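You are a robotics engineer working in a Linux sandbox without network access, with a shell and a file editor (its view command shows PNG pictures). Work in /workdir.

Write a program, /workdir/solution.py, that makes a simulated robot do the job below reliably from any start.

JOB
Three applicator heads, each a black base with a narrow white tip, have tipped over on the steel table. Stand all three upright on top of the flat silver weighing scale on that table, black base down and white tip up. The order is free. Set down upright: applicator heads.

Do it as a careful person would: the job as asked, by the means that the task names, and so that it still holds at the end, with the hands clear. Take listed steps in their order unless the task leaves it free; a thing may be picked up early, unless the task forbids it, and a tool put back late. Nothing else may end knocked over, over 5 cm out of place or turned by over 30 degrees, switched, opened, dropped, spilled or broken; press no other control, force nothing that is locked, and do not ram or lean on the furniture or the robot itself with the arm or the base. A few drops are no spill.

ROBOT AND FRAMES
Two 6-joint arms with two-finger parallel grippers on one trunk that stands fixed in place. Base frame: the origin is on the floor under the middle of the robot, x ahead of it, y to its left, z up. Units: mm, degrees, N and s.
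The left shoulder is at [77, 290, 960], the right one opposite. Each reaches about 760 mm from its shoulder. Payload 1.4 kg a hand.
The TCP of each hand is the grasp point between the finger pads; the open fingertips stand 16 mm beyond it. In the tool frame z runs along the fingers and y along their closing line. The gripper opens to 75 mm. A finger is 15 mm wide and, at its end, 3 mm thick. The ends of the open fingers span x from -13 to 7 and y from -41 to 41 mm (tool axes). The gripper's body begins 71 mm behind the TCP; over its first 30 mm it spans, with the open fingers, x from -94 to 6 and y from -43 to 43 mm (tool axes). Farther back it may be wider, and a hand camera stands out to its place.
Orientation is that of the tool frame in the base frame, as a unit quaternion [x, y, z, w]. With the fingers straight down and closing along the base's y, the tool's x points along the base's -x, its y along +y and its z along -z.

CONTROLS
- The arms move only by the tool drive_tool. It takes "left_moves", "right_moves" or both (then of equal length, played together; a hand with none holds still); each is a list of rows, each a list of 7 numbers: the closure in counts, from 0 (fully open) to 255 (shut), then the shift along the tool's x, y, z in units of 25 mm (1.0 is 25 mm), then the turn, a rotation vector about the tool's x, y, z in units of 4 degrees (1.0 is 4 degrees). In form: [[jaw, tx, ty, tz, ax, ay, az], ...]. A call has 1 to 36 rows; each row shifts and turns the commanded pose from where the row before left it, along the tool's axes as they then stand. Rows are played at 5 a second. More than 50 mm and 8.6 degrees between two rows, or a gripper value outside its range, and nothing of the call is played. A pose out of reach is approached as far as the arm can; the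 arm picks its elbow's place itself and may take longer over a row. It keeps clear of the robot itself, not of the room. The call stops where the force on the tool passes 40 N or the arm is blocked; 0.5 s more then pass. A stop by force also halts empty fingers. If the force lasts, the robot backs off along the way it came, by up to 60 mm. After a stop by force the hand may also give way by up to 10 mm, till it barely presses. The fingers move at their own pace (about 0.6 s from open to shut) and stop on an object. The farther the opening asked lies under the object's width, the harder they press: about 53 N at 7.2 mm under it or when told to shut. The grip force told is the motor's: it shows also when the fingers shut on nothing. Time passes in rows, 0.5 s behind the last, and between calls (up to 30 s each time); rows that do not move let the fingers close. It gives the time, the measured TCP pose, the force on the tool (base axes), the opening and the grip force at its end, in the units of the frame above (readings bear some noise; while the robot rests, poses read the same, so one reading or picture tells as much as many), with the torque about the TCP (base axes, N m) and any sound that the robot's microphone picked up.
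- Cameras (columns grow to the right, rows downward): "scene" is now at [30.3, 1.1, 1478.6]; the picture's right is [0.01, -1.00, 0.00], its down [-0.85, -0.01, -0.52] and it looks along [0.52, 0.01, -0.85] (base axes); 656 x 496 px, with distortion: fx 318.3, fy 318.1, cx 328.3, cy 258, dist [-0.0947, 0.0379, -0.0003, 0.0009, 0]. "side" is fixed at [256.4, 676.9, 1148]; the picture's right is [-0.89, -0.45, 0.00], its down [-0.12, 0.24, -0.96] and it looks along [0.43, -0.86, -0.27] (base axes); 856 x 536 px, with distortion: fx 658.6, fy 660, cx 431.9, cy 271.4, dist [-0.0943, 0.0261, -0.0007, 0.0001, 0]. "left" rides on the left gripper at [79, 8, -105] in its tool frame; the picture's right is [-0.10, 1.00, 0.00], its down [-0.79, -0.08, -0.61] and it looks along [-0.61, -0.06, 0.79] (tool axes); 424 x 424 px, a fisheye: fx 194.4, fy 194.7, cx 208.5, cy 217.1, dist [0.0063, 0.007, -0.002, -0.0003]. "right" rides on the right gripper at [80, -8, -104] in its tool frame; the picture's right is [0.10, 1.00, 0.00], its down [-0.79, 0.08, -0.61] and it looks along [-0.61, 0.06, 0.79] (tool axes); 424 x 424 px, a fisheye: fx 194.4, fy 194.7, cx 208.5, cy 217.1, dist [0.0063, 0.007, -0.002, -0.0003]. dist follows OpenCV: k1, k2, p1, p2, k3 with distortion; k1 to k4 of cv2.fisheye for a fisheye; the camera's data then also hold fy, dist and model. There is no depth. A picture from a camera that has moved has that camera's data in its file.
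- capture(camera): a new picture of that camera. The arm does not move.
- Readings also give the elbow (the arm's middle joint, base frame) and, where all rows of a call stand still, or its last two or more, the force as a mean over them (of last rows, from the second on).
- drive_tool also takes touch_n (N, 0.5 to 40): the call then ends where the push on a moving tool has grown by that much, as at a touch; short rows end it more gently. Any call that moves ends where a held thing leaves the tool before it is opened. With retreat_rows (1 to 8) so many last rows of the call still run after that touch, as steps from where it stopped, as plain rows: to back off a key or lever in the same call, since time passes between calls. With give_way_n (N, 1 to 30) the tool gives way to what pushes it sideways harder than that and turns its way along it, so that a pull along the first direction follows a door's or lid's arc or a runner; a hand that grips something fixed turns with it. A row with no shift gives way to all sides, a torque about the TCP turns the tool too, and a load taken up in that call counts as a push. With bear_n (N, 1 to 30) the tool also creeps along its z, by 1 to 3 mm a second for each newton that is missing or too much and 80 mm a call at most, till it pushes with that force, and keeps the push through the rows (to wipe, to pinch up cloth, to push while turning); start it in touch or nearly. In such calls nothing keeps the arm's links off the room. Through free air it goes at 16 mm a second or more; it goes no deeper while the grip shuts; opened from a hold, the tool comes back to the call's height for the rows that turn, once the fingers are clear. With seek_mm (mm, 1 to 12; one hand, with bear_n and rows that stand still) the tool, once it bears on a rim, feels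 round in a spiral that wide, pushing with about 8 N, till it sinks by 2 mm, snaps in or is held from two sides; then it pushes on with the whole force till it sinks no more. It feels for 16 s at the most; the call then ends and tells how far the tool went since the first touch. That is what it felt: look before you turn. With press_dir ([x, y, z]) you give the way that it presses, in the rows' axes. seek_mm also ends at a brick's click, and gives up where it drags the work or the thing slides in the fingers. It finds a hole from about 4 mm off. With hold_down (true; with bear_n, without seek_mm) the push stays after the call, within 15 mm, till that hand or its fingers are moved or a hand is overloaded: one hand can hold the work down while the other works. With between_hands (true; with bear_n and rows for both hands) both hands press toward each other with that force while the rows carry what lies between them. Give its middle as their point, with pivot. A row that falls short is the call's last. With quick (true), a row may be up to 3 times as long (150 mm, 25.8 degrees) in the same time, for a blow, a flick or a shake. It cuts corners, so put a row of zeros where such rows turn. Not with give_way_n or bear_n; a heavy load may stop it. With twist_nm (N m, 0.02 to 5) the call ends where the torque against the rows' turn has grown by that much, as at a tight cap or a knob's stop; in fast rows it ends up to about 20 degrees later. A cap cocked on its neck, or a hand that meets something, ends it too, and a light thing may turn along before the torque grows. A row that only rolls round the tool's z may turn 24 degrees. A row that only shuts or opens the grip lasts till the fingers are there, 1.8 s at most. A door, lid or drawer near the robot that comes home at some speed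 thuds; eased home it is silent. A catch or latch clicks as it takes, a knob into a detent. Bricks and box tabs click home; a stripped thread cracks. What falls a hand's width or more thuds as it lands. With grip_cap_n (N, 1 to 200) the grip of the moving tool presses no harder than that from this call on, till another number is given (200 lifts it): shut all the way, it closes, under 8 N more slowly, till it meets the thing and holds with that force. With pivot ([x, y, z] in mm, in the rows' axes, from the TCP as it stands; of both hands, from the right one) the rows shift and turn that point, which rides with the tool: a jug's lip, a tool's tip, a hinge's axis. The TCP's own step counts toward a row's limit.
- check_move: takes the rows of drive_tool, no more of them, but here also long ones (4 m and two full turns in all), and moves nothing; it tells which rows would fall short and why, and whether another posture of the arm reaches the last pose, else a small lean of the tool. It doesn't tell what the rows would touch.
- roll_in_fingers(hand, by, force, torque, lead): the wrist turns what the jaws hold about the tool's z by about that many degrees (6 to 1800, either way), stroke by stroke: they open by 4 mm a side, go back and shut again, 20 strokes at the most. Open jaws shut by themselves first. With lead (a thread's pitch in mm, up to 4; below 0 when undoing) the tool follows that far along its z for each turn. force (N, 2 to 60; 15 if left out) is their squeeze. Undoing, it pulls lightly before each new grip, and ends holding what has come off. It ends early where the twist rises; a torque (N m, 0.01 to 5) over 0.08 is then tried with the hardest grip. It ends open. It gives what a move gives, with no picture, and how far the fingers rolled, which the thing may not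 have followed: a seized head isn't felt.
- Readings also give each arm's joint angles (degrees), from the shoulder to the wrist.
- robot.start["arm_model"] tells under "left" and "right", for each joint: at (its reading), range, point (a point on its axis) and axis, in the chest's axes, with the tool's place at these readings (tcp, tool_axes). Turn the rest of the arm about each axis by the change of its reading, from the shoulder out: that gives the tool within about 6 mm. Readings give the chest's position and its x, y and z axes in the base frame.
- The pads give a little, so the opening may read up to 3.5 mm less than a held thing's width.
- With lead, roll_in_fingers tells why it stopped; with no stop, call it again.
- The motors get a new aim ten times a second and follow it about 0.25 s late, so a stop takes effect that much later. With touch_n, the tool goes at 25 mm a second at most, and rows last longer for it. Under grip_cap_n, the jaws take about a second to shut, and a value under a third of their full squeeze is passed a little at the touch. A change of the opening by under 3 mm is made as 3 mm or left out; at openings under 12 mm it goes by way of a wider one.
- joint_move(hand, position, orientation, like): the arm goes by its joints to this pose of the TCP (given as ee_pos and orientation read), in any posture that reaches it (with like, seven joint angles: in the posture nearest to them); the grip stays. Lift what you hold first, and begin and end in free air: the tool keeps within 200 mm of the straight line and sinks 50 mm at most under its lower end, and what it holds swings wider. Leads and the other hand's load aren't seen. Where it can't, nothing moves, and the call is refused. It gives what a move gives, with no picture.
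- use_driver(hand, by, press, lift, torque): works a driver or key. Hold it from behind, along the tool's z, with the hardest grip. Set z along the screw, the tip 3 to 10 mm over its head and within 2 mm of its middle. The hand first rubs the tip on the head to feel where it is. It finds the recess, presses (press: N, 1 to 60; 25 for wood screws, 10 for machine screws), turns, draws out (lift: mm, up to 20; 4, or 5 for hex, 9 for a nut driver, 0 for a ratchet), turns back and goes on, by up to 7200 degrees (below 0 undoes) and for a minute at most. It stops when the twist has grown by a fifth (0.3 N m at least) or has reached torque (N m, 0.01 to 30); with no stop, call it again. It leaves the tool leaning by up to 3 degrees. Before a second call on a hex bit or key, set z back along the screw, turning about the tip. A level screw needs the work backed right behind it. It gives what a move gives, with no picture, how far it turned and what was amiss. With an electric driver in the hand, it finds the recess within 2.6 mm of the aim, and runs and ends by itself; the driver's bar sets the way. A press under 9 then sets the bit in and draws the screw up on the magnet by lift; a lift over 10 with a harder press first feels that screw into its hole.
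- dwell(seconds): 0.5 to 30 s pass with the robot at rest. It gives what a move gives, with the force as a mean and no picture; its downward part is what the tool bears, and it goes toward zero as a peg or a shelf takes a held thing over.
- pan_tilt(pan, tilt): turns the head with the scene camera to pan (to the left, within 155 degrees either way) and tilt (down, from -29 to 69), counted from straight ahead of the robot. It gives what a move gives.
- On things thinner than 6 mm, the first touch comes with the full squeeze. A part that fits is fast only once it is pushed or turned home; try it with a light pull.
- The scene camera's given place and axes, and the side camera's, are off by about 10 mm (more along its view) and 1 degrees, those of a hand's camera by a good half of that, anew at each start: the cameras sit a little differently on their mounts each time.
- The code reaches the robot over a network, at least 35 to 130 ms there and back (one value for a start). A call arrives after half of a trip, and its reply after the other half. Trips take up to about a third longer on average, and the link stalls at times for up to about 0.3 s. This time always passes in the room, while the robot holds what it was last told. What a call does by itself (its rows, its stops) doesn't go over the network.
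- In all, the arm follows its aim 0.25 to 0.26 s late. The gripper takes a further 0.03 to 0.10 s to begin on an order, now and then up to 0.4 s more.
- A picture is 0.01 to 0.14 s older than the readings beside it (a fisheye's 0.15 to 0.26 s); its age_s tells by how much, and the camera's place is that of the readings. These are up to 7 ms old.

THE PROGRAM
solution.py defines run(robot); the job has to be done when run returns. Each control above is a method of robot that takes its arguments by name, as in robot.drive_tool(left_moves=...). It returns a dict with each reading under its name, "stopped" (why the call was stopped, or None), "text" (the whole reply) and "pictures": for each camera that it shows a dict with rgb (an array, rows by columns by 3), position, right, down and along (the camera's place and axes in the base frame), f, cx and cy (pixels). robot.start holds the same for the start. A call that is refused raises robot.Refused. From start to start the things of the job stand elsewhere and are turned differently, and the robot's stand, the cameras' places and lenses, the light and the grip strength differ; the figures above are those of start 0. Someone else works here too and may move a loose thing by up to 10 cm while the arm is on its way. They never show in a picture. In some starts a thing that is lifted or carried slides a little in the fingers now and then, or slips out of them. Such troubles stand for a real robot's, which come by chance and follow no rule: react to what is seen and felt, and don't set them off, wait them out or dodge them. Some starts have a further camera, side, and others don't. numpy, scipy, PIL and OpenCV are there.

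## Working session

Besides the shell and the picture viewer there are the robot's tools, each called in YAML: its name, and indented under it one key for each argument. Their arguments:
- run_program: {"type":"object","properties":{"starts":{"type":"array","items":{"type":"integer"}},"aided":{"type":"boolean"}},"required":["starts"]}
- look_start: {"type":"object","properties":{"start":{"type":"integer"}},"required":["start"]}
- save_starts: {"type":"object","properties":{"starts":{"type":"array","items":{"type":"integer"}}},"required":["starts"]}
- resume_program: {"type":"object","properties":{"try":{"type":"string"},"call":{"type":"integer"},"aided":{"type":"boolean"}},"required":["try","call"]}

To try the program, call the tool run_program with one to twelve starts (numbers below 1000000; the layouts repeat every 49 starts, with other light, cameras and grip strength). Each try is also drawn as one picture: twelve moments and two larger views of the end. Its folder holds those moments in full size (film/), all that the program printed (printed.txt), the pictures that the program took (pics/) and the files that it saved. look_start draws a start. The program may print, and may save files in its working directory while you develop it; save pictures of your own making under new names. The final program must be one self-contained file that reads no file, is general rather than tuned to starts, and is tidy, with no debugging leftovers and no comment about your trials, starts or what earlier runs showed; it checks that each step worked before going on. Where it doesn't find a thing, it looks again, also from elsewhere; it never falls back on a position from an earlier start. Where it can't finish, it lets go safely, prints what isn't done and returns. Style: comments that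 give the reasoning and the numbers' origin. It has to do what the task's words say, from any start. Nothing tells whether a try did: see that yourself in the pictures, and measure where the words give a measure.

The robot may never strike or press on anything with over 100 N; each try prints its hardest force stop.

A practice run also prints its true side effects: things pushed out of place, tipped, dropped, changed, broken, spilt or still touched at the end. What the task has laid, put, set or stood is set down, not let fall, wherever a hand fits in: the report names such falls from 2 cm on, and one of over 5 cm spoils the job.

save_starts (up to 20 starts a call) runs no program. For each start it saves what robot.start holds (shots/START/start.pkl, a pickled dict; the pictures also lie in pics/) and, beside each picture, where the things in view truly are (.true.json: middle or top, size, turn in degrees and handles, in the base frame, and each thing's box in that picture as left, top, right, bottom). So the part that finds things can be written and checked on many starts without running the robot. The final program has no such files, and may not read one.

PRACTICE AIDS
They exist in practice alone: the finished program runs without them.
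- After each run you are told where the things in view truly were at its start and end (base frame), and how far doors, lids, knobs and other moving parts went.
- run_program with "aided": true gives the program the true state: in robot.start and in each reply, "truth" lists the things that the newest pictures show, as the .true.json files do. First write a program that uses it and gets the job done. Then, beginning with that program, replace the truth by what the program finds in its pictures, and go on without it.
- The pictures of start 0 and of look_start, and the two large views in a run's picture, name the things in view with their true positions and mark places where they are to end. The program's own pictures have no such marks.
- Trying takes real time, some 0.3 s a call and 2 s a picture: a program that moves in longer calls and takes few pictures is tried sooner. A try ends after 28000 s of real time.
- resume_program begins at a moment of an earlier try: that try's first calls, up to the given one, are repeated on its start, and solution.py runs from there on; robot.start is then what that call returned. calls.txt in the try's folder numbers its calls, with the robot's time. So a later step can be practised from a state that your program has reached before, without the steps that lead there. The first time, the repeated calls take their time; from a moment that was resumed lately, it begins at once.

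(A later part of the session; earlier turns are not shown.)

```bash
cd /workdir; cat src/c_plan.py src/d_arm.py
```

```text
# ------------------------------------------------------------------ planning

class Ground:
    """Heights of all that is on the table, widened by a margin, in one arm's frame."""

    def __init__(self, survey, offset, margin, without=None):
        z = np.where(MAP_POINTS[..., 0] > survey.edge - 15, TABLE, 0).astype(np.float32)
        z[survey.clutter] = TABLE + 20          # the things within reach are flatter than this
        z[MAP_X > survey.edge + BACK_ROW] = TABLE + 100
        z[footprint(survey.scale.corners()) > 0] = SCALE_TOP
        button = survey.scale.place(BUTTON + 16 * level(np.arange(0, 360, 30))[:, :2])
        z[footprint(button) > 0] = SCALE_TOP + 15       # 3 mm high, but it must not be touched
        for head in survey.heads:
            if head is not without:
                points = head.place(HEAD_POINTS)
                z = np.maximum(z, footprint(points) * np.float32(points[:, 2].max()))
        self.z, self.offset = cv2.dilate(z, disc(margin)), offset

    def gap(self, points):
        points = points - self.offset
        column, row = np.moveaxis(np.clip(cells(points), 0, [len(MAP_Y) - 1, len(MAP_X) - 1]), -1, 0)
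        return points[..., 2] - self.z[row, column]

    def clearance(self, p, R, points, sway=0.07):
        """Least gap under points that ride with the tool.

        The hand may be tilted by 4 degrees (0.07) more than is known, so parts far
        from the fingertips need a gap of their own.
        """
        lever = np.maximum(norm(points[:, ::2] - [0, 16]) - 30, 0)
        return (self.gap(p[..., None, :] + points @ np.swapaxes(R, -1, -2)) - sway * lever).min(-1)


@dataclass
class Grip:
    """A pose of the hand at a head, in level axes that have x along the head's heading."""
    p: np.ndarray
    R: np.ndarray
    opening: float
    width: float = 0.0      # what the fingers close on
    cost: float = 0.0
    upright: float = 0.0    # the tool's tilt at which the held head stands plumb

    def pose(self, spot, heading):
        turn = about(2, heading)
        return spot + turn @ self.p, turn @ self.R

    def held(self, head, points):
        """Points of the head's own frame in tool axes, once it is gripped."""
        p, R = self.pose(head.spot, head.heading)
        return (head.place(points) - p) @ R


def width_grip(turn, tilt, along, lift=0.0, **more):
    """Across the base: the pads' middle line crosses the base's widest level at along."""
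    R = tool(turn, tilt)
    height = lift - min((R @ TIP_STRAIGHT)[2], (R @ TIP_FIN)[2])
    slide = (9 - height) / R[2, 2]
    p = along * level(0) - slide * R[:, 2]
    return Grip(np.r_[p[:2], height], R, 56, HEAD_WIDTH, **more)


def length_grip(turn, tilt):
    """End to end. The tip's end is 3.4 mm over the table, so its finger goes 3 degrees lower."""
    R = about(1, 3) @ tool(turn, tilt)
    slope = np.tan(np.radians(max(tilt, 1)))
    short = min(6, 1.7 * (1 / slope - slope))       # half way across the pad at that height
    p = -short * level(turn) + 1.2 * UP - R @ TIP_STRAIGHT
    # The more tilt, the less of the pad comes that low.
    return Grip(p, R, 60, HEAD_LENGTH, 6 + (tilt / 10) ** 2)


# To stand a head up, the tilts at taking and at setting down must add up to about 99
# degrees. The fins' roots allow 35 for the first. Along -8.5 the pads' ends stay 3 mm
# short of the base's face, so that the base, and not a finger, lands on the scale.
STAND_GRIPS = [width_grip(skew, -tilt, -8.5, cost=abs(skew) + 35 - tilt, upright=LYING_TILT - tilt)
               for tilt in (35, 32) for skew in (0, 4, -4, 8, -8)]
UPRIGHT_GRIPS = [width_grip(turn + skew, tilt, 0, 3, cost=abs(skew) + 0.1 * abs(tilt - 50), upright=tilt)
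                 for turn in (0, 180) for skew in (0, 10, -10, 20, -20) for tilt in (50, 45, 35, 20)]
FETCH_GRIPS = ([width_grip(turn + skew, tilt, -14, cost=0.4 * abs(skew) + 0.05 * abs(tilt))
                for turn in (0, 180) for skew in (0, 10, -10) for tilt in (-25, -10, 5, 20, 30, 40)]
               + [length_grip(turn, tilt) for turn in (90, -90) for tilt in (0, 10, 15, 20, 25, 30, 34)])


class Planner:
    """Finds the hand poses for one arm that are in reach and clear of all else."""

    def __init__(self, hand, survey, offset, without=None):
        self.hand, self.survey, self.offset = hand, survey, offset
        self.tight, self.wide = (Ground(survey, offset, margin, without) for margin in (6, 16))
        self.table = TABLE + offset[2]
        self.edge = survey.edge + offset[0]

    def strain(self, p, R, hand=None, span_limit=502):
        """A cost that rises near the arm's limits and is infinite beyond them."""
        q, span = inverse(hand or self.hand, p, R)
        room = np.minimum(q - JOINT_MIN, JOINT_MAX - q).min(-1)
        cost = 0.25 * np.maximum(span - 470, 0) + 0.6 * np.maximum(18 - room, 0)
        return np.where((span < span_limit) & (room > 6), cost, np.inf)

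    def cost(self, p, R, points, sway=0.07, **limits):
        """Strain of poses, plus a cost for close quarters; infinite where something is hit."""
        cost = self.strain(p, R, **limits)
        ok = np.isfinite(cost)
        for ground, penalty in ((self.tight, np.inf), (self.wide, 5)):
            cost[ok] += np.where(ground.clearance(p[ok], R[ok], points, sway) < -1, penalty, 0)
        return cost

    def grip_cost(self, grip, spots, headings):
        spots, headings = np.atleast_2d(spots), np.atleast_1d(headings)
        return grip.cost + self.cost(*grip.pose(spots, headings), hand_points(grip.opening))

    def stand(self, head):
        """The best grip from which a head can be set upright, or None."""
        grips = UPRIGHT_GRIPS if head.standing else STAND_GRIPS
        costs = [self.grip_cost(grip, head.spot, head.heading)[0] for grip in grips]
        return grips[np.argmin(costs)] if np.isfinite(min(costs)) else None

    def fetch(self, head):
        """A grip, and a place and heading on the table at which the head can be stood up."""
        x, y, heading = grid(self.edge + np.arange(40, 170, 12.0),
                             SIDE[self.hand] * np.arange(-40, 420, 15.0), np.arange(0, 360, 10.0))
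        spots = np.c_[x, y, np.full(len(x), self.table)]
        stage = (self.grip_cost(STAND_GRIPS[0], spots, heading)
                 + 0.3 * np.maximum(self.edge + 75 - x, 0)      # what slips by the edge may fall off
                 + 0.02 * norm(spots - head.spot))
        order = [i for i in np.argsort(stage)[:1500] if np.isfinite(stage[i])]
        room = [self.wide.gap(Head(spots[i], heading[i]).place(HEAD_POINTS[::8])).min() > -2 for i in order]
        order = np.array(order, int)[np.array(room, bool)]
        best, plan = np.inf, None
        for grip in FETCH_GRIPS if len(order) else []:
            taking = self.grip_cost(grip, head.spot, head.heading)[0]
            if taking < best:
                total = taking + stage[order] + 0.5 * (self.grip_cost(grip, spots[order], heading[order]) - grip.cost)
                if total.min() < best:
                    i = order[total.argmin()]
                    best, plan = total.min(), (grip, Head(spots[i], heading[i]))
        return plan

    def drag(self, head):
        """A pose for the shut fingers on top of a head, and the way to draw it in; or None.

        Rolled on its side, the hand can lean far enough to reach 100 mm beyond a good pinch.
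        The fingertip passes the head's crest by 14 mm, so that it hooks the far slope.
        """
        turn, tilt, roll, veer, end = grid(np.arange(-60, 61, 10), [42, 48, 54, 57, 60], [85, -85],
                                           [-24, -12, 0, 12, 24], max(self.edge + 60, 565) + np.array([-12, 0, 25]))
        azimuth = bearing(self.hand, head.spot) + turn
        back = -level(azimuth + veer)
        length = np.minimum((head.spot[0] - end) / np.maximum(-back[:, 0], 0.3), 200)
        way = length[:, None] * back
        R = tool(azimuth, tilt, roll)
        p = head.spot - 5 * level(head.heading) + 14 * level(azimuth) + 13 * UP - R @ [0, 0, 16]
        cost = (0.4 * tilt + 0.25 * np.abs(veer) + 0.05 * np.abs(wrap(2 * (azimuth - head.heading + 90)))
                + 0.03 * length + 0.1 * np.abs(head.spot[0] + way[:, 0] - max(self.edge + 60, 565))
                + 3 * (dot(R[..., 0], level(head.heading)) > 0))     # the straight edge belongs at the base
        cost[length < 25] = np.inf
        outline, hand_cost = head.place(HEAD_POINTS[::8]), np.zeros(len(cost))
        for f in np.linspace(0, 1, 7):
            ok = np.isfinite(cost + hand_cost)
            # Were the fingertip to slide off, it would come down 10 mm lower.
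            here = self.cost(p[ok] + f * way[ok] - 10 * UP, R[ok], hand_points(0), span_limit=508)
            blocked = (self.tight.gap(outline + f * way[ok, None]).min(1) < -2) & (f > 0)
            hand_cost[ok] = np.maximum(hand_cost[ok], np.where(blocked, np.inf, here))
        # Fingers must fit round it afterwards.
        halo = head.spot + 32 * level(np.arange(0, 360, 30))
        cost += hand_cost + 10 * (self.wide.gap(halo + way[:, None]).min(1) < -2)
        i, undo = cost.argmin(), about(2, -head.heading)
        return (Grip(undo @ (p[i] - head.spot), undo @ R[i], 0), way[i]) if np.isfinite(cost[i]) else None

    def stands(self, hand, grip, head):
        """For each spot on the platter the best pose that sets a held head upright there."""
        scale = self.survey.scale
        local = np.c_[tuple(grid(np.arange(-80, 81, 10.0), np.arange(-55, 56, 10.0)))]
        spots = scale.place(local[norm(local - BUTTON) > 48]) + self.offset
        i, turn, lean = grid(np.arange(len(spots)), [0, 15, -15, 30, -30], [3, 6, 9, 12])
        lean = lean - 6 * head.standing
        azimuth = bearing(hand, spots[i]) + turn
        R = tool(azimuth, grip.upright - lean)
        held = grip.held(head, np.vstack([np.zeros(3), RING[::2]]))
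        p = spots[i] - R @ held[0]
        p[:, 2] = spots[i, 2] - (R[:, 2] @ held.T).min(1)
        inset = scale.inset(spots[i] - self.offset)
        # The hand's tilt isn't measured here, so the camera keeps more room under it.
        cost = (self.cost(p, R, hand_points(50)[::-1][::2], 0.11, hand=hand) + 0.6 * np.abs(lean) + 0.06 * np.abs(turn)
                + np.maximum(55 - inset, 0) ** 2 / 30 + 6 * (scale.local(spots[i] - self.offset)[:, 0] > 55))
        best = cost.reshape(len(spots), -1).argmin(1) + np.arange(len(spots)) * (len(i) // len(spots))
        best = best[np.isfinite(cost[best])]
        return cost[best], spots[i[best]], azimuth[best], p[best], R[best]

    def set_up(self, grip, head, later_hands):
        """Where to stand this head so that the hands which follow have room too.

        Returns the spot, the azimuth of approach and the hand's pose, or None.
        """
        mine = self.stands(self.hand, grip, head)
        if not len(mine[0]):
            return None
        later = [self.stands(hand, STAND_GRIPS[0], Head(np.zeros(3), 0.0)) for hand in later_hands]
        options = [mine] + [option for option in later if len(option[0])]
        index = np.ix_(*[np.arange(len(option[0])) for option in options])

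        def crowding(standing, spots, azimuths):
            """Cost of a head that stands near the fingers' way to a spot (they span +-30 mm)."""
            ahead, aside = dot(standing - spots, level(azimuths)), dot(standing - spots, level(azimuths + 90))
            room = np.hypot(np.maximum(ahead - 8, 0), np.maximum(np.abs(aside) - np.clip(30 - ahead / 3, 30, 50), 0))
            return np.maximum(55 - room, 0) ** 2 / 30 + 200 * (room < 26)

        total = 0
        for j, (cost, spots, azimuths, _, _) in enumerate(options):
            before = [other.spot + self.offset for other in self.survey.heads if self.survey.is_done(other)]
            before += [options[k][1][index[k]] for k in range(j)]
            total = total + cost[index[j]] + sum(crowding(at, spots[index[j]], azimuths[index[j]]) for at in before)
        best = np.unravel_index(total.argmin(), total.shape)[0]
        return [column[best] for column in mine[1:]]


# -------------------------------------------------------------------- motion

# Friction holds each joint back by about this much, which comes to +-10 mm at the fingers.
FRICTION = np.array([0.15, 0.9, 0.7, 0.55, 0.4, 0.33])
GRIP_N = 15     # ample for so light a thing, and too little to flick it away


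class Arm:
    """One arm with its hand camera. Poses are those read, but for the tilt found by looking."""

    def __init__(self, robot, hand):
        self.robot, self.hand = robot, hand
        self.skew = np.eye(3)       # true orientation = skew @ orientation read
        self.read(robot.start)
        self.aim = self.p, self.R   # rows are steps from the pose last commanded
        self.jaw = 0.0
        self.lead_up, self.lead_down = FRICTION.copy(), -FRICTION
        picture = robot.start["pictures"].get(hand) or self.capture()
        self.mount = calibrate_mount(View(picture).moved(self.R.T, -self.R.T @ self.p), self.opening)

    def read(self, reply):
        self.p = np.array(reply[self.hand + "_ee_pos"], float)
        self.R_read = Rotation.from_quat(reply[self.hand + "_orientation"]).as_matrix()
        self.q = inverse(self.hand, self.p, self.R_read)[0]
        self.opening = reply[self.hand + "_grip_width"]

    @property
    def R(self):
        return self.skew @ self.R_read

    def joints(self, p, R):
        return np.clip(inverse(self.hand, p, self.skew.T @ R)[0], JOINT_MIN + 2, JOINT_MAX - 2)

    def capture(self):
        return self.robot.capture(camera=self.hand)["pictures"][self.hand]

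    def view(self):
        view = View(self.capture())
        view.p, view.R = self.mount.p, self.mount.R
        view.hide_hand(self.opening)
        return view.moved(self.R, self.p)

    def play(self, poses):
        """Command a list of poses, a row each; steps over the limit for a row are split."""
        rows, aims = [], []
        p0, R0 = self.aim
        for p1, R1 in poses:
            turn = rotvec(R0.T @ R1)
            n = int(max(norm(p1 - p0) / 48, norm(turn) / 8.4)) + 1
            shift, step = (p1 - p0) / n, rot(turn / n)
            for _ in range(n):
                rows.append([self.jaw, *map(float, R0.T @ shift / 25), *map(float, turn / n / 4)])
                p0, R0 = p0 + shift, R0 @ step
                aims.append((p0, R0))
        for i in range(0, len(rows), 36):
            reply = self.robot.drive_tool(**{self.hand + "_moves": rows[i:i + 36]}, grip_cap_n=GRIP_N)
            self.read(reply)
            self.aim = aims[i:i + 36][-1]
            if reply["stopped"]:
                self.aim = self.p, self.R_read
                raise Setback(f"the {self.hand} arm stopped: {reply['stopped']}")

    def follow(self, path, step, learn=True):
        """Play a finely sampled joint path at up to step mm a row, easing in and out.

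        Each joint is commanded ahead of its path by its friction. After a move in free
        air that lead is set to what the joint did lag.
        """
        p, R = forward(self.hand, path)
        turns = norm(rotvec(np.swapaxes(R[:-1], 1, 2) @ R[1:]))
        rows = np.r_[0, np.cumsum(np.maximum(norm(np.diff(p, axis=0)) / step, turns / 7) + 1e-9)]
        t = np.linspace(0, 1, int(1.4 * rows[-1]) + 3)
        t = (0.35 * t + 0.65 * (1 - np.cos(np.pi * t)) / 2) * rows[-1]
        path = np.stack([np.interp(t, rows, joint) for joint in path.T], 1)
        lead = inverse(self.hand, *self.aim)[0] - self.q
        aims = []
        for q, dq in zip(path[1:], np.diff(path, axis=0)):
            lead = lead + np.minimum(np.abs(dq) / 0.08, 1) * (np.where(dq > 0, self.lead_up, self.lead_down) - lead)
            aims.append(forward(self.hand, q + lead))
        self.play(aims + aims[-1:])
        if learn:
            lag, last = np.clip(path[-1] + lead - self.q, -2.5, 2.5), path[-1] - path[-min(len(path), 5)]
            self.lead_up += 0.6 * (last > 0.4) * (lag - self.lead_up)
            self.lead_down += 0.6 * (last < -0.4) * (lag - self.lead_down)

    def line(self, p, R, step=10, learn=True, start=None):
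        """Go straight to a pose, from where the hand is or, in touch, from the last goal."""
        p0, R0 = (self.p, self.R) if start is None else (start, R)
        f = np.linspace(0, 1, 20)[:, None]
        self.follow(self.joints(p0 + f * (p - p0), rot(f * rotvec(R @ R0.T)) @ R0), step, learn)

    def travel(self, p, R, ground, load=None):
        """Swing by the joints to a pose, no higher than is needed to pass 18 mm over all things."""
        points = hand_points(max(self.opening, 75 * (1 - self.jaw / 255)))
        points = points if load is None else np.vstack([points, load])
        f = np.linspace(0, 1, 80)
        way, axes = forward(self.hand, self.q + f[:, None] * (self.joints(p, R) - self.q))
        axes = self.skew @ axes
        ends = way[[0, -1]]
        way[:, 2] = np.interp(f, [0, 1], ends[:, 2])
        z = way[:, 2] + np.maximum(18 - ground.clearance(way, axes, points), 0)
        z = (z - 250 * np.abs(f - f[:, None])).max(1)       # ramps instead of steps
        way[:, 2] = np.minimum(np.maximum.accumulate(z), np.maximum.accumulate(z[::-1])[::-1])
        path = self.joints(np.vstack([ends[0], way, ends[1]]), axes[np.r_[0, :len(f), -1]])
        self.follow(path, 40 if load is None else 25)

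    def set_jaw(self, opening):
        """The opening for the rows to come."""
        self.jaw = 255 * (1 - opening / 75)

    def grip(self, opening):
        """Shut (which takes a second under the cap on the force) or open, and stay in place."""
        self.set_jaw(opening)
        self.play([self.aim] * (4 if opening else 7))

    def ease(self):
        """Stop pressing: aimed at where it is, the arm is held there by its friction."""
        self.play([(self.p, self.R_read)] * 2)

    def touch_down(self, p, R, above, below):
        """Lower in small steps past a pose till the hand lags; True if it met something.

        The arm gives by 3 mm a newton, so this presses with 3 N at most.
        """
        goal = p + above * UP
        self.line(goal, R)
        lag = min(self.p[2] - goal[2], 2)
        while goal[2] > p[2] - below:
            self.line(goal - 4 * UP, R, 5, learn=False, start=goal)
            goal = goal - 4 * UP
            if self.p[2] - goal[2] > lag + 5:
                self.ease()
                return True
        return False
```

```bash
cd /workdir; cat src/e_job.py src/z_debug.py
```

```text
# ------------------------------------------------------------------- the job

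class Job:
    def __init__(self, robot):
        self.robot = robot
        self.arms = {hand: Arm(robot, hand) for hand in SIDE}
        self.offsets = {}       # for each arm: where it finds a thing, less where the scene camera does
        self.survey = None
        self.attempts = []      # (spot, move); one that worked took the head away from that spot
        self.put_back = None    # the hand's pose where it took what it holds

    def offset(self, arm):
        return self.offsets.get(arm.hand, next(iter(self.offsets.values()), np.zeros(3)))

    def ground(self, arm, without=None):
        """The map for swings, with 18 mm to spare for the arm's lag."""
        return Ground(self.survey, self.offset(arm), 18, without)

    def tried(self, head, move=None):
        return sum(norm(spot - head.spot) < 25 and move in (None, made) for spot, made in self.attempts)

    # Looking

    def scene_view(self):
        return View(self.robot.capture(camera="scene")["pictures"]["scene"])

    def park(self, arm):
        """Hand up and out to the side, clear of the table and of the scene camera's view."""
        p, R = np.array([300.0, 430.0 * SIDE[arm.hand], 970.0]), tool(20 * SIDE[arm.hand], 20)
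        arm.skew = np.eye(3)
        arm.set_jaw(75)
        if self.survey:
            arm.travel(p, R, self.ground(arm))
        else:
            arm.line(p, R, 40)

    def take_survey(self):
        """Find scale and heads; where one is missing, look again with the head turned."""
        for pan, tilt in ((0, 48), (15, 52), (-15, 44)):
            if pan or not self.survey or self.panned:
                self.robot.pan_tilt(pan=pan, tilt=tilt)
            self.panned = pan != 0
            view = self.scene_view()
            score, scale = find_scale(view)
            if score > 0.66:        # in clear view it scores over 0.8, and other places under 0.6
                edge = find_front_edge(view)
                heads = find_heads(view, scale, edge)
                self.survey = Survey(scale, edge, find_clutter(view, scale, edge, heads), heads)
                if len(heads) == HEADS:
                    return

    def look_at(self, arm, head, radius=15):
        """Measure a head, and the hand's tilt, from close by."""
        score, head, tilt = match_head(arm.view(), head, radius, 15, arm.p, 2.0)
        if score < 0.55:
            raise Setback("the head is not where it was")
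        arm.skew = tilt @ arm.skew
        return head

    def go_to_look(self, arm, spot):
        """Put the hand short of a spot and beside it, so that both cameras see it."""
        p = spot + [-55, 95 * SIDE[arm.hand], 80]
        poses = [tool(bearing(arm.hand, p), tilt) for tilt in range(25, 56, 5)]
        R = next((R for R in poses if inverse(arm.hand, p, R)[1] < 495), poses[-1])
        arm.travel(p, R, self.ground(arm))

    def inspect(self, arm, seen):
        """Measure a surveyed head in the arm's frame, and with it the two frames' offset."""
        self.go_to_look(arm, seen.spot + self.offset(arm))
        radius = 24 if arm.hand in self.offsets else 48
        score, head, tilt = identify_head(arm.view(), seen.spot + self.offset(arm), radius, arm.p, 2.5)
        if score < 0.6:
            raise Setback("the hand camera does not find the head")
        arm.skew = tilt @ arm.skew
        # The offset holds only if nobody has moved the head since the survey.
        view = self.scene_view()
        if match_head(view, seen, 6, 0)[0] > 0.7:
            if head.standing == seen.standing:
                self.offsets[arm.hand] = head.spot - seen.spot
        elif self.tried(seen, "look") < 2:
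            raise Setback("the head has been moved")
        self.update_scale(view)
        return head

    def update_scale(self, view):
        """Follow the scale if someone has moved it; True if so. Part of it may be hidden."""
        stay = find_scale(view, self.survey.scale)[0]
        score, scale = find_scale(view)
        moved = score > max(stay + 0.08, 0.6)
        if moved:
            self.survey.scale = scale
        return moved

    # Moves

    def come_down(self, arm, head, grip, ground, height):
        """Bring the hand to a height over its pose at a head, looking and correcting on the way."""
        arm.set_jaw(grip.opening)
        p, R = grip.pose(head.spot, head.heading)
        arm.travel(p + 50 * UP, R, ground)
        for attempt in range(7):
            head = self.look_at(arm, head, 15 if attempt else 24)
            p, R = grip.pose(head.spot, head.heading)
            reached = forward(arm.hand, arm.joints(p, R))
            if norm(reached[0] - p) > 3:
                raise Setback("the head is out of reach that way")
            miss = arm.p - p
            # Shutting centres the head along the closing line; across it the pads are narrow.
            across = np.cross(R[:, 1], UP)
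            off = max(abs(dot(miss, across)) / 2.5, abs(dot(miss, np.cross(across, UP))) / 4) / (1 + attempt / 8)
            if off < 1 and miss[2] < height + 2.5:
                return head
            if miss[2] < 12:        # fingertips on the table would stick: hop
                arm.line(arm.p + 10 * UP, R)
            if miss[2] > 35 or off > 2:
                arm.line(p + max(22, height) * UP, R)
            else:
                arm.line(p + (height + 7) * UP, R)
                arm.line(p + (height - 1) * UP, R, 5, learn=False)
        raise Setback("the fingers do not get into place")

    def pick(self, arm, head, grip, ground):
        """Take a head and lift it just off the table."""
        head = self.come_down(arm, head, grip, ground, 0)
        arm.grip(0)
        self.put_back = arm.p, arm.R
        self.check_grip(arm, grip)
        arm.line(arm.p + 18 * UP, arm.R)
        self.check_grip(arm, grip)
        return head

    def check_grip(self, arm, grip):
        """The pads give by up to 3.5 mm, and the neck is 3 mm slimmer than the ring."""
        if not grip.width - 6.5 < arm.opening < grip.width + 4:
            raise Setback(f"the head is not in the fingers as it should be (opening {arm.opening:.0f} mm)")

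    def let_go(self, arm):
        """Open by 10 mm a side and draw the fingers back and up."""
        arm.grip(min(arm.opening + 20, 75))
        self.put_back = None
        arm.line(arm.p + 45 * UP - 30 * arm.R[:, 2], arm.R, 14)

    def stand_up(self, arm, head, grip, seen, later_hands):
        ground, skew = self.ground(arm, seen), arm.skew

        def plan():
            found = Planner(arm.hand, self.survey, self.offset(arm), seen).set_up(grip, head, later_hands)
            if not found:
                raise Setback("no free spot on the scale is in reach")
            return found

        plan()
        head = self.pick(arm, head, grip, ground)
        arm.skew = skew     # the arm reaches out over the scale much as it did to inspect
        load = grip.held(head, HEAD_POINTS[::8])
        self.update_scale(self.scene_view())
        for _ in range(3):
            spot, azimuth, p, R = plan()
            arm.travel(p + 24 * UP - 35 * level(azimuth), R, self.ground(arm, seen), load)
            self.check_grip(arm, grip)
            if self.update_scale(self.scene_view()):
                continue
            arm.line(p + 24 * UP, R)
            # The table lies 18 mm lower, so no touch by 14 means that the scale isn't there.
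            if not arm.touch_down(p, R, 12, 14):
                raise Setback("the scale is not under the head")
            self.check_grip(arm, grip)
            self.let_go(arm)
            score, stood, _ = identify_head(arm.view(), spot, 21, arm.p, 2.5)
            if score < 0.55 or not stood.standing:
                raise Setback("the head was not seen to stay upright")
            return
        raise Setback("the scale keeps moving")

    def fetch(self, arm, head, grip, goal, seen):
        ground = self.ground(arm, seen)
        head = self.pick(arm, head, grip, ground)
        p, R = grip.pose(goal.spot, goal.heading)
        arm.travel(p + 20 * UP, R, ground, grip.held(head, HEAD_POINTS[::8]))
        self.check_grip(arm, grip)
        arm.touch_down(p, R, 8, 14)
        self.let_go(arm)

    def drag(self, arm, head, grip, way, seen):
        head = self.come_down(arm, head, grip, self.ground(arm, seen), 20)
        p, R = grip.pose(head.spot, head.heading)
        pressed = p - 15 * UP       # about 5 N; and if the finger misses, it just meets the table
        arm.line(pressed, R, 6, learn=False)
        arm.line(pressed + way, R, 9, learn=False, start=pressed)
        arm.line(p + way + 45 * UP, R, 14, start=pressed + way)

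    def advance(self, arm, seen, later_hands):
        """Make the one move that takes a head farthest; one that failed twice here comes last."""
        self.attempts.append((seen.spot, "look"))
        head = self.inspect(arm, seen)
        planner = Planner(arm.hand, self.survey, self.offset(arm), seen)
        moves = ["stand"] if head.standing else ["stand", "fetch", "drag"]
        for move in sorted(moves, key=lambda move: self.tried(seen, move) // 2):
            plan = getattr(planner, move)(head)
            if plan:
                self.attempts.append((seen.spot, move))
                if move == "stand":
                    return self.stand_up(arm, head, plan, seen, later_hands)
                return getattr(self, move)(arm, head, *plan, seen)
        raise Setback("this arm has no way to move the head")

    def recover(self, arm):
        """Set down whatever is still held where it was taken, and get the fingers clear."""
        if self.put_back and arm.opening > 12:
            p, R = self.put_back
            if norm(arm.p - p) > 3:
                if norm(arm.p - p) > 25:
                    arm.travel(p + 28 * UP, R, self.ground(arm), np.array([[0, 0, 25.0]]))
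                arm.touch_down(p, R, 20, 14)
            self.let_go(arm)
        else:
            arm.line(arm.p + 35 * UP, arm.R)
        self.put_back = None

    def hand_for(self, head):
        """The arm on the head's side; the other one gets a turn if that keeps failing."""
        left = head.spot[1] > 30
        if abs(head.spot[1]) < 150 and self.tried(head, "look") % 6 >= 4:
            left = not left
        return "left" if left else "right"

    def work(self):
        for arm in self.arms.values():
            self.park(arm)
        for _ in range(30):
            self.take_survey()
            if not self.survey:
                return
            todo = [head for head in self.survey.heads
                    if not self.survey.is_done(head) and self.tried(head, "look") < 8]
            if not todo:
                return
            # The nearer head of a side goes first: the hand passes over its place to the farther.
            todo.sort(key=lambda head: (self.tried(head, "look") // 4, head.spot[1] > 30, head.spot[0]))
            arm = self.arms[self.hand_for(todo[0])]
            try:
                self.advance(arm, todo[0], [self.hand_for(head) for head in todo[1:]])
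            except Setback as setback:
                print(f"Setback: {setback}.")
                self.recover(arm)
            self.park(arm)


def run(robot):
    job = Job(robot)
    job.work()
    done = sum(map(job.survey.is_done, job.survey.heads)) if job.survey else 0
    print(f"{done} of {HEADS} heads stand on the scale.")


# ---- development logging
import pickle as _pk, time as _time
np.set_printoptions(precision=1, suppress=True, linewidth=220)
_S = dict(t=0, truth=None, snaps=[], n=0)
def _truth():
    return [(t['centre'], t['yaw'], t['tilt']) for t in _S['truth'] or [] if t['name'] == 'applicator head']
class _Robot:
    def __init__(s, robot): s._r = robot; s.start = robot.start
    def __getattr__(s, name):
        f = getattr(s._r, name)
        def call(**kw):
            r = f(**kw); _S['n'] += 1
            _S['t'] = r.get('t', _S['t'])
            if r.get('pictures'): _S['truth'] = r.get('truth')
            if r.get('stopped'): print('   STOP', r['text'])
            _S['last'] = r
            return r
        return call
def _log(*a): print(f"[{_S['n']:3d} {_S['t']:5.0f}]", *a)
def _h(h): return f"{h.spot} h{wrap(h.heading):.0f}{' STANDING' if h.standing else ''}"
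def _wrap(owner, name, after=None, before=None):
    f = getattr(owner, name) if owner else globals()[name]
    def g(*a, **k):
        if before: before(*a, **k)
        r = f(*a, **k)
        if after: after(r, *a, **k)
        return r
    setattr(owner, name, g) if owner else globals().__setitem__(name, g)
def _moved(r, s, p, R, *a, **k):
    _log('     err', s.p - p, rotvec(s.R @ R.T), 'at', s.p, f'D{inverse(s.hand, s.p, s.R_read)[1]:.0f} w{s.opening:.1f}', 'F', np.array(_S['last'][s.hand + '_contact_force']))
_wrap(Arm, 'line', _moved); _wrap(Arm, 'travel', _moved)
_wrap(Arm, 'grip', lambda r, s, w: _log('   grip', w, '->', s.opening))
_wrap(Arm, 'touch_down', lambda r, s, p, *a: _log('   touch', r, s.p - p))
def _view(r, s):
    _S['snaps'].append(dict(n=_S['n'], hand=s.hand, cam=(r.p, r.R), p=s.p, R=s.R, w=s.opening, mount=(s.mount.p, s.mount.R), truth=_S['truth'], fits=[]))
_wrap(Arm, 'view', _view)
def _fit(r, view, guess, *a):
    if view.fisheye:
        _S['snaps'][-1]['fits'].append((r[0], r[1].spot, r[1].heading, r[1].standing, r[2], guess.spot, guess.heading))
        _pk.dump(_S['snaps'], open('snaps.pkl', 'wb'))
        _log(f'   fit {r[0]:.2f}', _h(r[1]), 'd', r[1].spot - guess.spot, 'tilt', rotvec(r[2])[:2], _truth() or '')
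_wrap(None, 'match_head', _fit)
_wrap(None, 'find_scale', lambda r, view, near=None: _log(f"   scale{' near' if near else ''} {r[0]:.2f}", r[1].middle[:2], f'{wrap(r[1].heading):.0f}'))
_wrap(Job, 'take_survey', lambda r, s: s.survey and _log('SURVEY edge', s.survey.edge, [_h(h) for h in s.survey.heads], _truth() or ''))
_wrap(Job, 'inspect', lambda r, s, arm, seen: _log('  inspected', arm.hand, _h(r), 'offset', s.offset(arm), 'skew', rotvec(arm.skew)))
def _g(g): return f"w{g.width} tilt{np.degrees(np.arccos(-g.R[2, 2])):.0f} cost{g.cost:.0f}"
_wrap(Job, 'stand_up', before=lambda s, arm, h, g, *a: _log('STAND', arm.hand, _g(g)))
_wrap(Job, 'fetch', before=lambda s, arm, h, g, goal, *a: _log('FETCH', arm.hand, _g(g), '->', _h(goal)))
_wrap(Job, 'drag', before=lambda s, arm, h, g, way, *a: _log('DRAG', arm.hand, _g(g), way))
_wrap(Job, 'come_down', lambda r, s, arm, h, g, *a: _log('  in place, miss', arm.p - g.pose(r.spot, r.heading)[0], 'skew', rotvec(arm.skew)))
_wrap(Planner, 'set_up', lambda r, s, *a: r and _log('  spot', r[0], f'az{r[1]:.0f} tilt{np.degrees(np.arccos(-r[3][2, 2])):.0f} inset{s.survey.scale.inset(r[0] - s.offset):.0f}'))
_run = run
def run(robot):
    _run(_Robot(robot))
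    _log('end')
```

```bash
cd /workdir; cat src/build.sh; ls runs runs/*; cat dev/show.py dev/t_scene.py dev/t_plan.py; nproc; free -g
```

```text
#!/bin/sh
cd /workdir/src
if [ "$1" = final ]; then cat a_geometry.py b_vision.py c_plan.py d_arm.py e_job.py > ../solution.py
else cat a_geometry.py b_vision.py c_plan.py d_arm.py e_job.py z_debug.py > ../solution.py; fi
python3 -m py_compile ../solution.py && rm -rf ../__pycache__
runs:
004_start0
005_start0
006_start14
007_start0

runs/004_start0:
calls.txt
film
film.png
pics
printed.txt
solution.py

runs/005_start0:
calls.txt
film
film.png
pics
printed.txt
snaps.pkl
solution.py

runs/006_start14:
calls.txt
film
film.png
pics
printed.txt
snaps.pkl
solution.py

runs/007_start0:
calls.txt
film
film.png
pics
printed.txt
snaps.pkl
solution.py
from t_scene import *
def snaps(run):
    S=pickle.load(open(f'/workdir/runs/{run}/snaps.pkl','rb')); import os
    files=sorted(f for f in os.listdir(f'/workdir/runs/{run}/pics') if f.endswith('.png') and not f.startswith('000') and ('left' in f or 'right' in f)); files.sort(key=lambda f:int(f.split('_')[0]))
    out={}
    print(len(S),len(files))
    for s,f in zip(S,files[len(files)-len(S):] if len(files)>len(S)+1 else files): s['file']=f"/workdir/runs/{run}/pics/{f}"; out[s['n']]=s
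    return out
def view_of(s,R=None):
    v=View(load(s['file'])); v.p,v.R=s['mount']; v.hide_hand(s['w']); return v.moved(s['R'] if R is None else R,s['p'])
def tile(v,head,txt,size=130,k=3):
    P,n,pol=head_outline(v,head,2.0); uv=v.project(head.place(P)); m=np.round(uv.mean(0))
    img=(255*(v.rgb[...,::-1]/255.)**0.6).astype(np.uint8)
    a=cv2.resize(cv2.getRectSubPix(img,(size+1,size+1),tuple(m)),None,fx=k,fy=k,interpolation=cv2.INTER_CUBIC)
    for u,vis in zip(uv,v.visible(uv)): cv2.circle(a,tuple(np.round((u-m+size/2)*k+(k-1)/2).astype(int).tolist()),1 if vis else 0,(0,0,255) if vis else (255,0,0),-1)
    cv2.putText(a,txt,(3,12),0,0.45,(0,255,255)); return a
def sheet(ims,cols=4):
    while len(ims)%cols: ims.append(np.zeros_like(ims[0]))
    cv2.imwrite('/tmp/m.png',np.vstack([np.hstack(ims[i:i+cols]) for i in range(0,len(ims),cols)]))
if __name__=='__main__':
    S=snaps(sys.argv[1]); ims=[]
    for n in map(int,sys.argv[2:]):
        s=S[n]; f=max(s['fits'],key=lambda f:f[0]); v=view_of(s,f[4]@s['R'])
        ims.append(tile(v,Head(f[1],f[2],f[3]),f'{n} {f[0]:.2f}'))
    sheet(ims)
import sys,json,glob,time,pickle
exec(open('/workdir/src/a_geometry.py').read()); exec(open('/workdir/src/b_vision.py').read())
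np.set_printoptions(precision=1,suppress=True,linewidth=200)
def load(png):
    d=json.load(open(png[:-4]+'.json')); d['rgb']=cv2.imread(png)[...,::-1]; return d
if __name__=='__main__':
  for i in range(50):
    s=pickle.load(open(f'/workdir/shots/{i}/start.pkl','rb')); v=View(s['pictures']['scene'])
    T=json.load(open(f'/workdir/shots/{i}/pics/000_scene.true.json'))['things']
    ts=[t for t in T if t['name']=='parts scale'][0]; tb=[t for t in T if 'button' in t['name']]
    t0=time.time(); sc,scale=find_scale(v); t1=time.time(); e=find_front_edge(v)
    off=scale.middle-ts['centre']
    print(i,f'{sc:.2f}',off[:2],f"{wrap(scale.heading-(ts['yaw']-90)):.0f}",(scale.place(BUTTON)-off-tb[0]['centre'])[:2] if tb else None,'edge',e-off[0],f'{t1-t0:.1f}s')
from t_scene import *
exec(open('/workdir/src/c_plan.py').read())
def layout(i):
    T=json.load(open(f'/workdir/shots/{i}/pics/000_scene.true.json'))['things']
    ts=[t for t in T if t['name']=='parts scale'][0]
    hs=sorted([t['centre'] for t in T if t['name']=='applicator head'])
    dx,dy=hs[0][0]-600,hs[0][1]+132
    cl=(MAP_POINTS[...,0]>552+dx)&(MAP_POINTS[...,1]<-250+dy)
    return Survey(Scale(np.r_[ts['centre'][:2],818.],ts['yaw']-90),486+dx,cl,[Head(np.r_[h[:2],800.],-90.) for h in hs])
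def desc(hand,p,R):
    q,D=inverse(hand,p,R); return f"tilt{np.degrees(np.arccos(-R[2,2])):.0f} D{D:.0f} roll{q[5]:.0f}"
if __name__=='__main__':
  for i in (map(int,sys.argv[1:]) if sys.argv[1:] else range(49)):
    S=layout(i); print('==',i,S.scale.middle[:2],S.scale.heading); t0=time.time()
    for rnd in range(12):
        todo=sorted([h for h in S.heads if not S.is_done(h)],key=lambda h:(h.spot[1]>30,h.spot[0]))
        if not todo: break
        h=todo[0]; hf=lambda h:'left' if h.spot[1]>30 else 'right'; hand=hf(h); P=Planner(hand,S,np.zeros(3),h); k=[j for j,x in enumerate(S.heads) if x is h][0]
        g=P.stand(h)
        if g:
            r=P.set_up(g,h,[hf(x) for x in todo[1:]])
            if r is None: print('   NO SPOT'); break
            print('  ',hand,'stand',h.spot[:2],g.cost,desc(hand,*g.pose(h.spot,h.heading)),'->',r[0][:2],f'az{r[1]:.0f} inset{S.scale.inset(r[0]):.0f}',desc(hand,r[2],r[3])); S.heads[k]=Head(r[0],r[1],True); continue
        f=P.fetch(h)
        if f:
            g,t=f; print('  ',hand,'fetch',h.spot[:2],g.width,desc(hand,*g.pose(h.spot,h.heading)),'->',t.spot[:2],wrap(t.heading),desc(hand,*g.pose(t.spot,t.heading))); S.heads[k]=t; continue
        d=P.drag(h)
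        if d:
            g,v=d; print('  ',hand,'drag',h.spot[:2],desc(hand,*g.pose(h.spot,h.heading)),v[:2]); S.heads[k]=h.shifted(v); continue
        print('   NO PLAN',h); break
    print(f'   {time.time()-t0:.1f}s')
2
               total        used        free      shared  buff/cache   available
Mem:               3           0           3           0           0           3
Swap:              0           0           0
```

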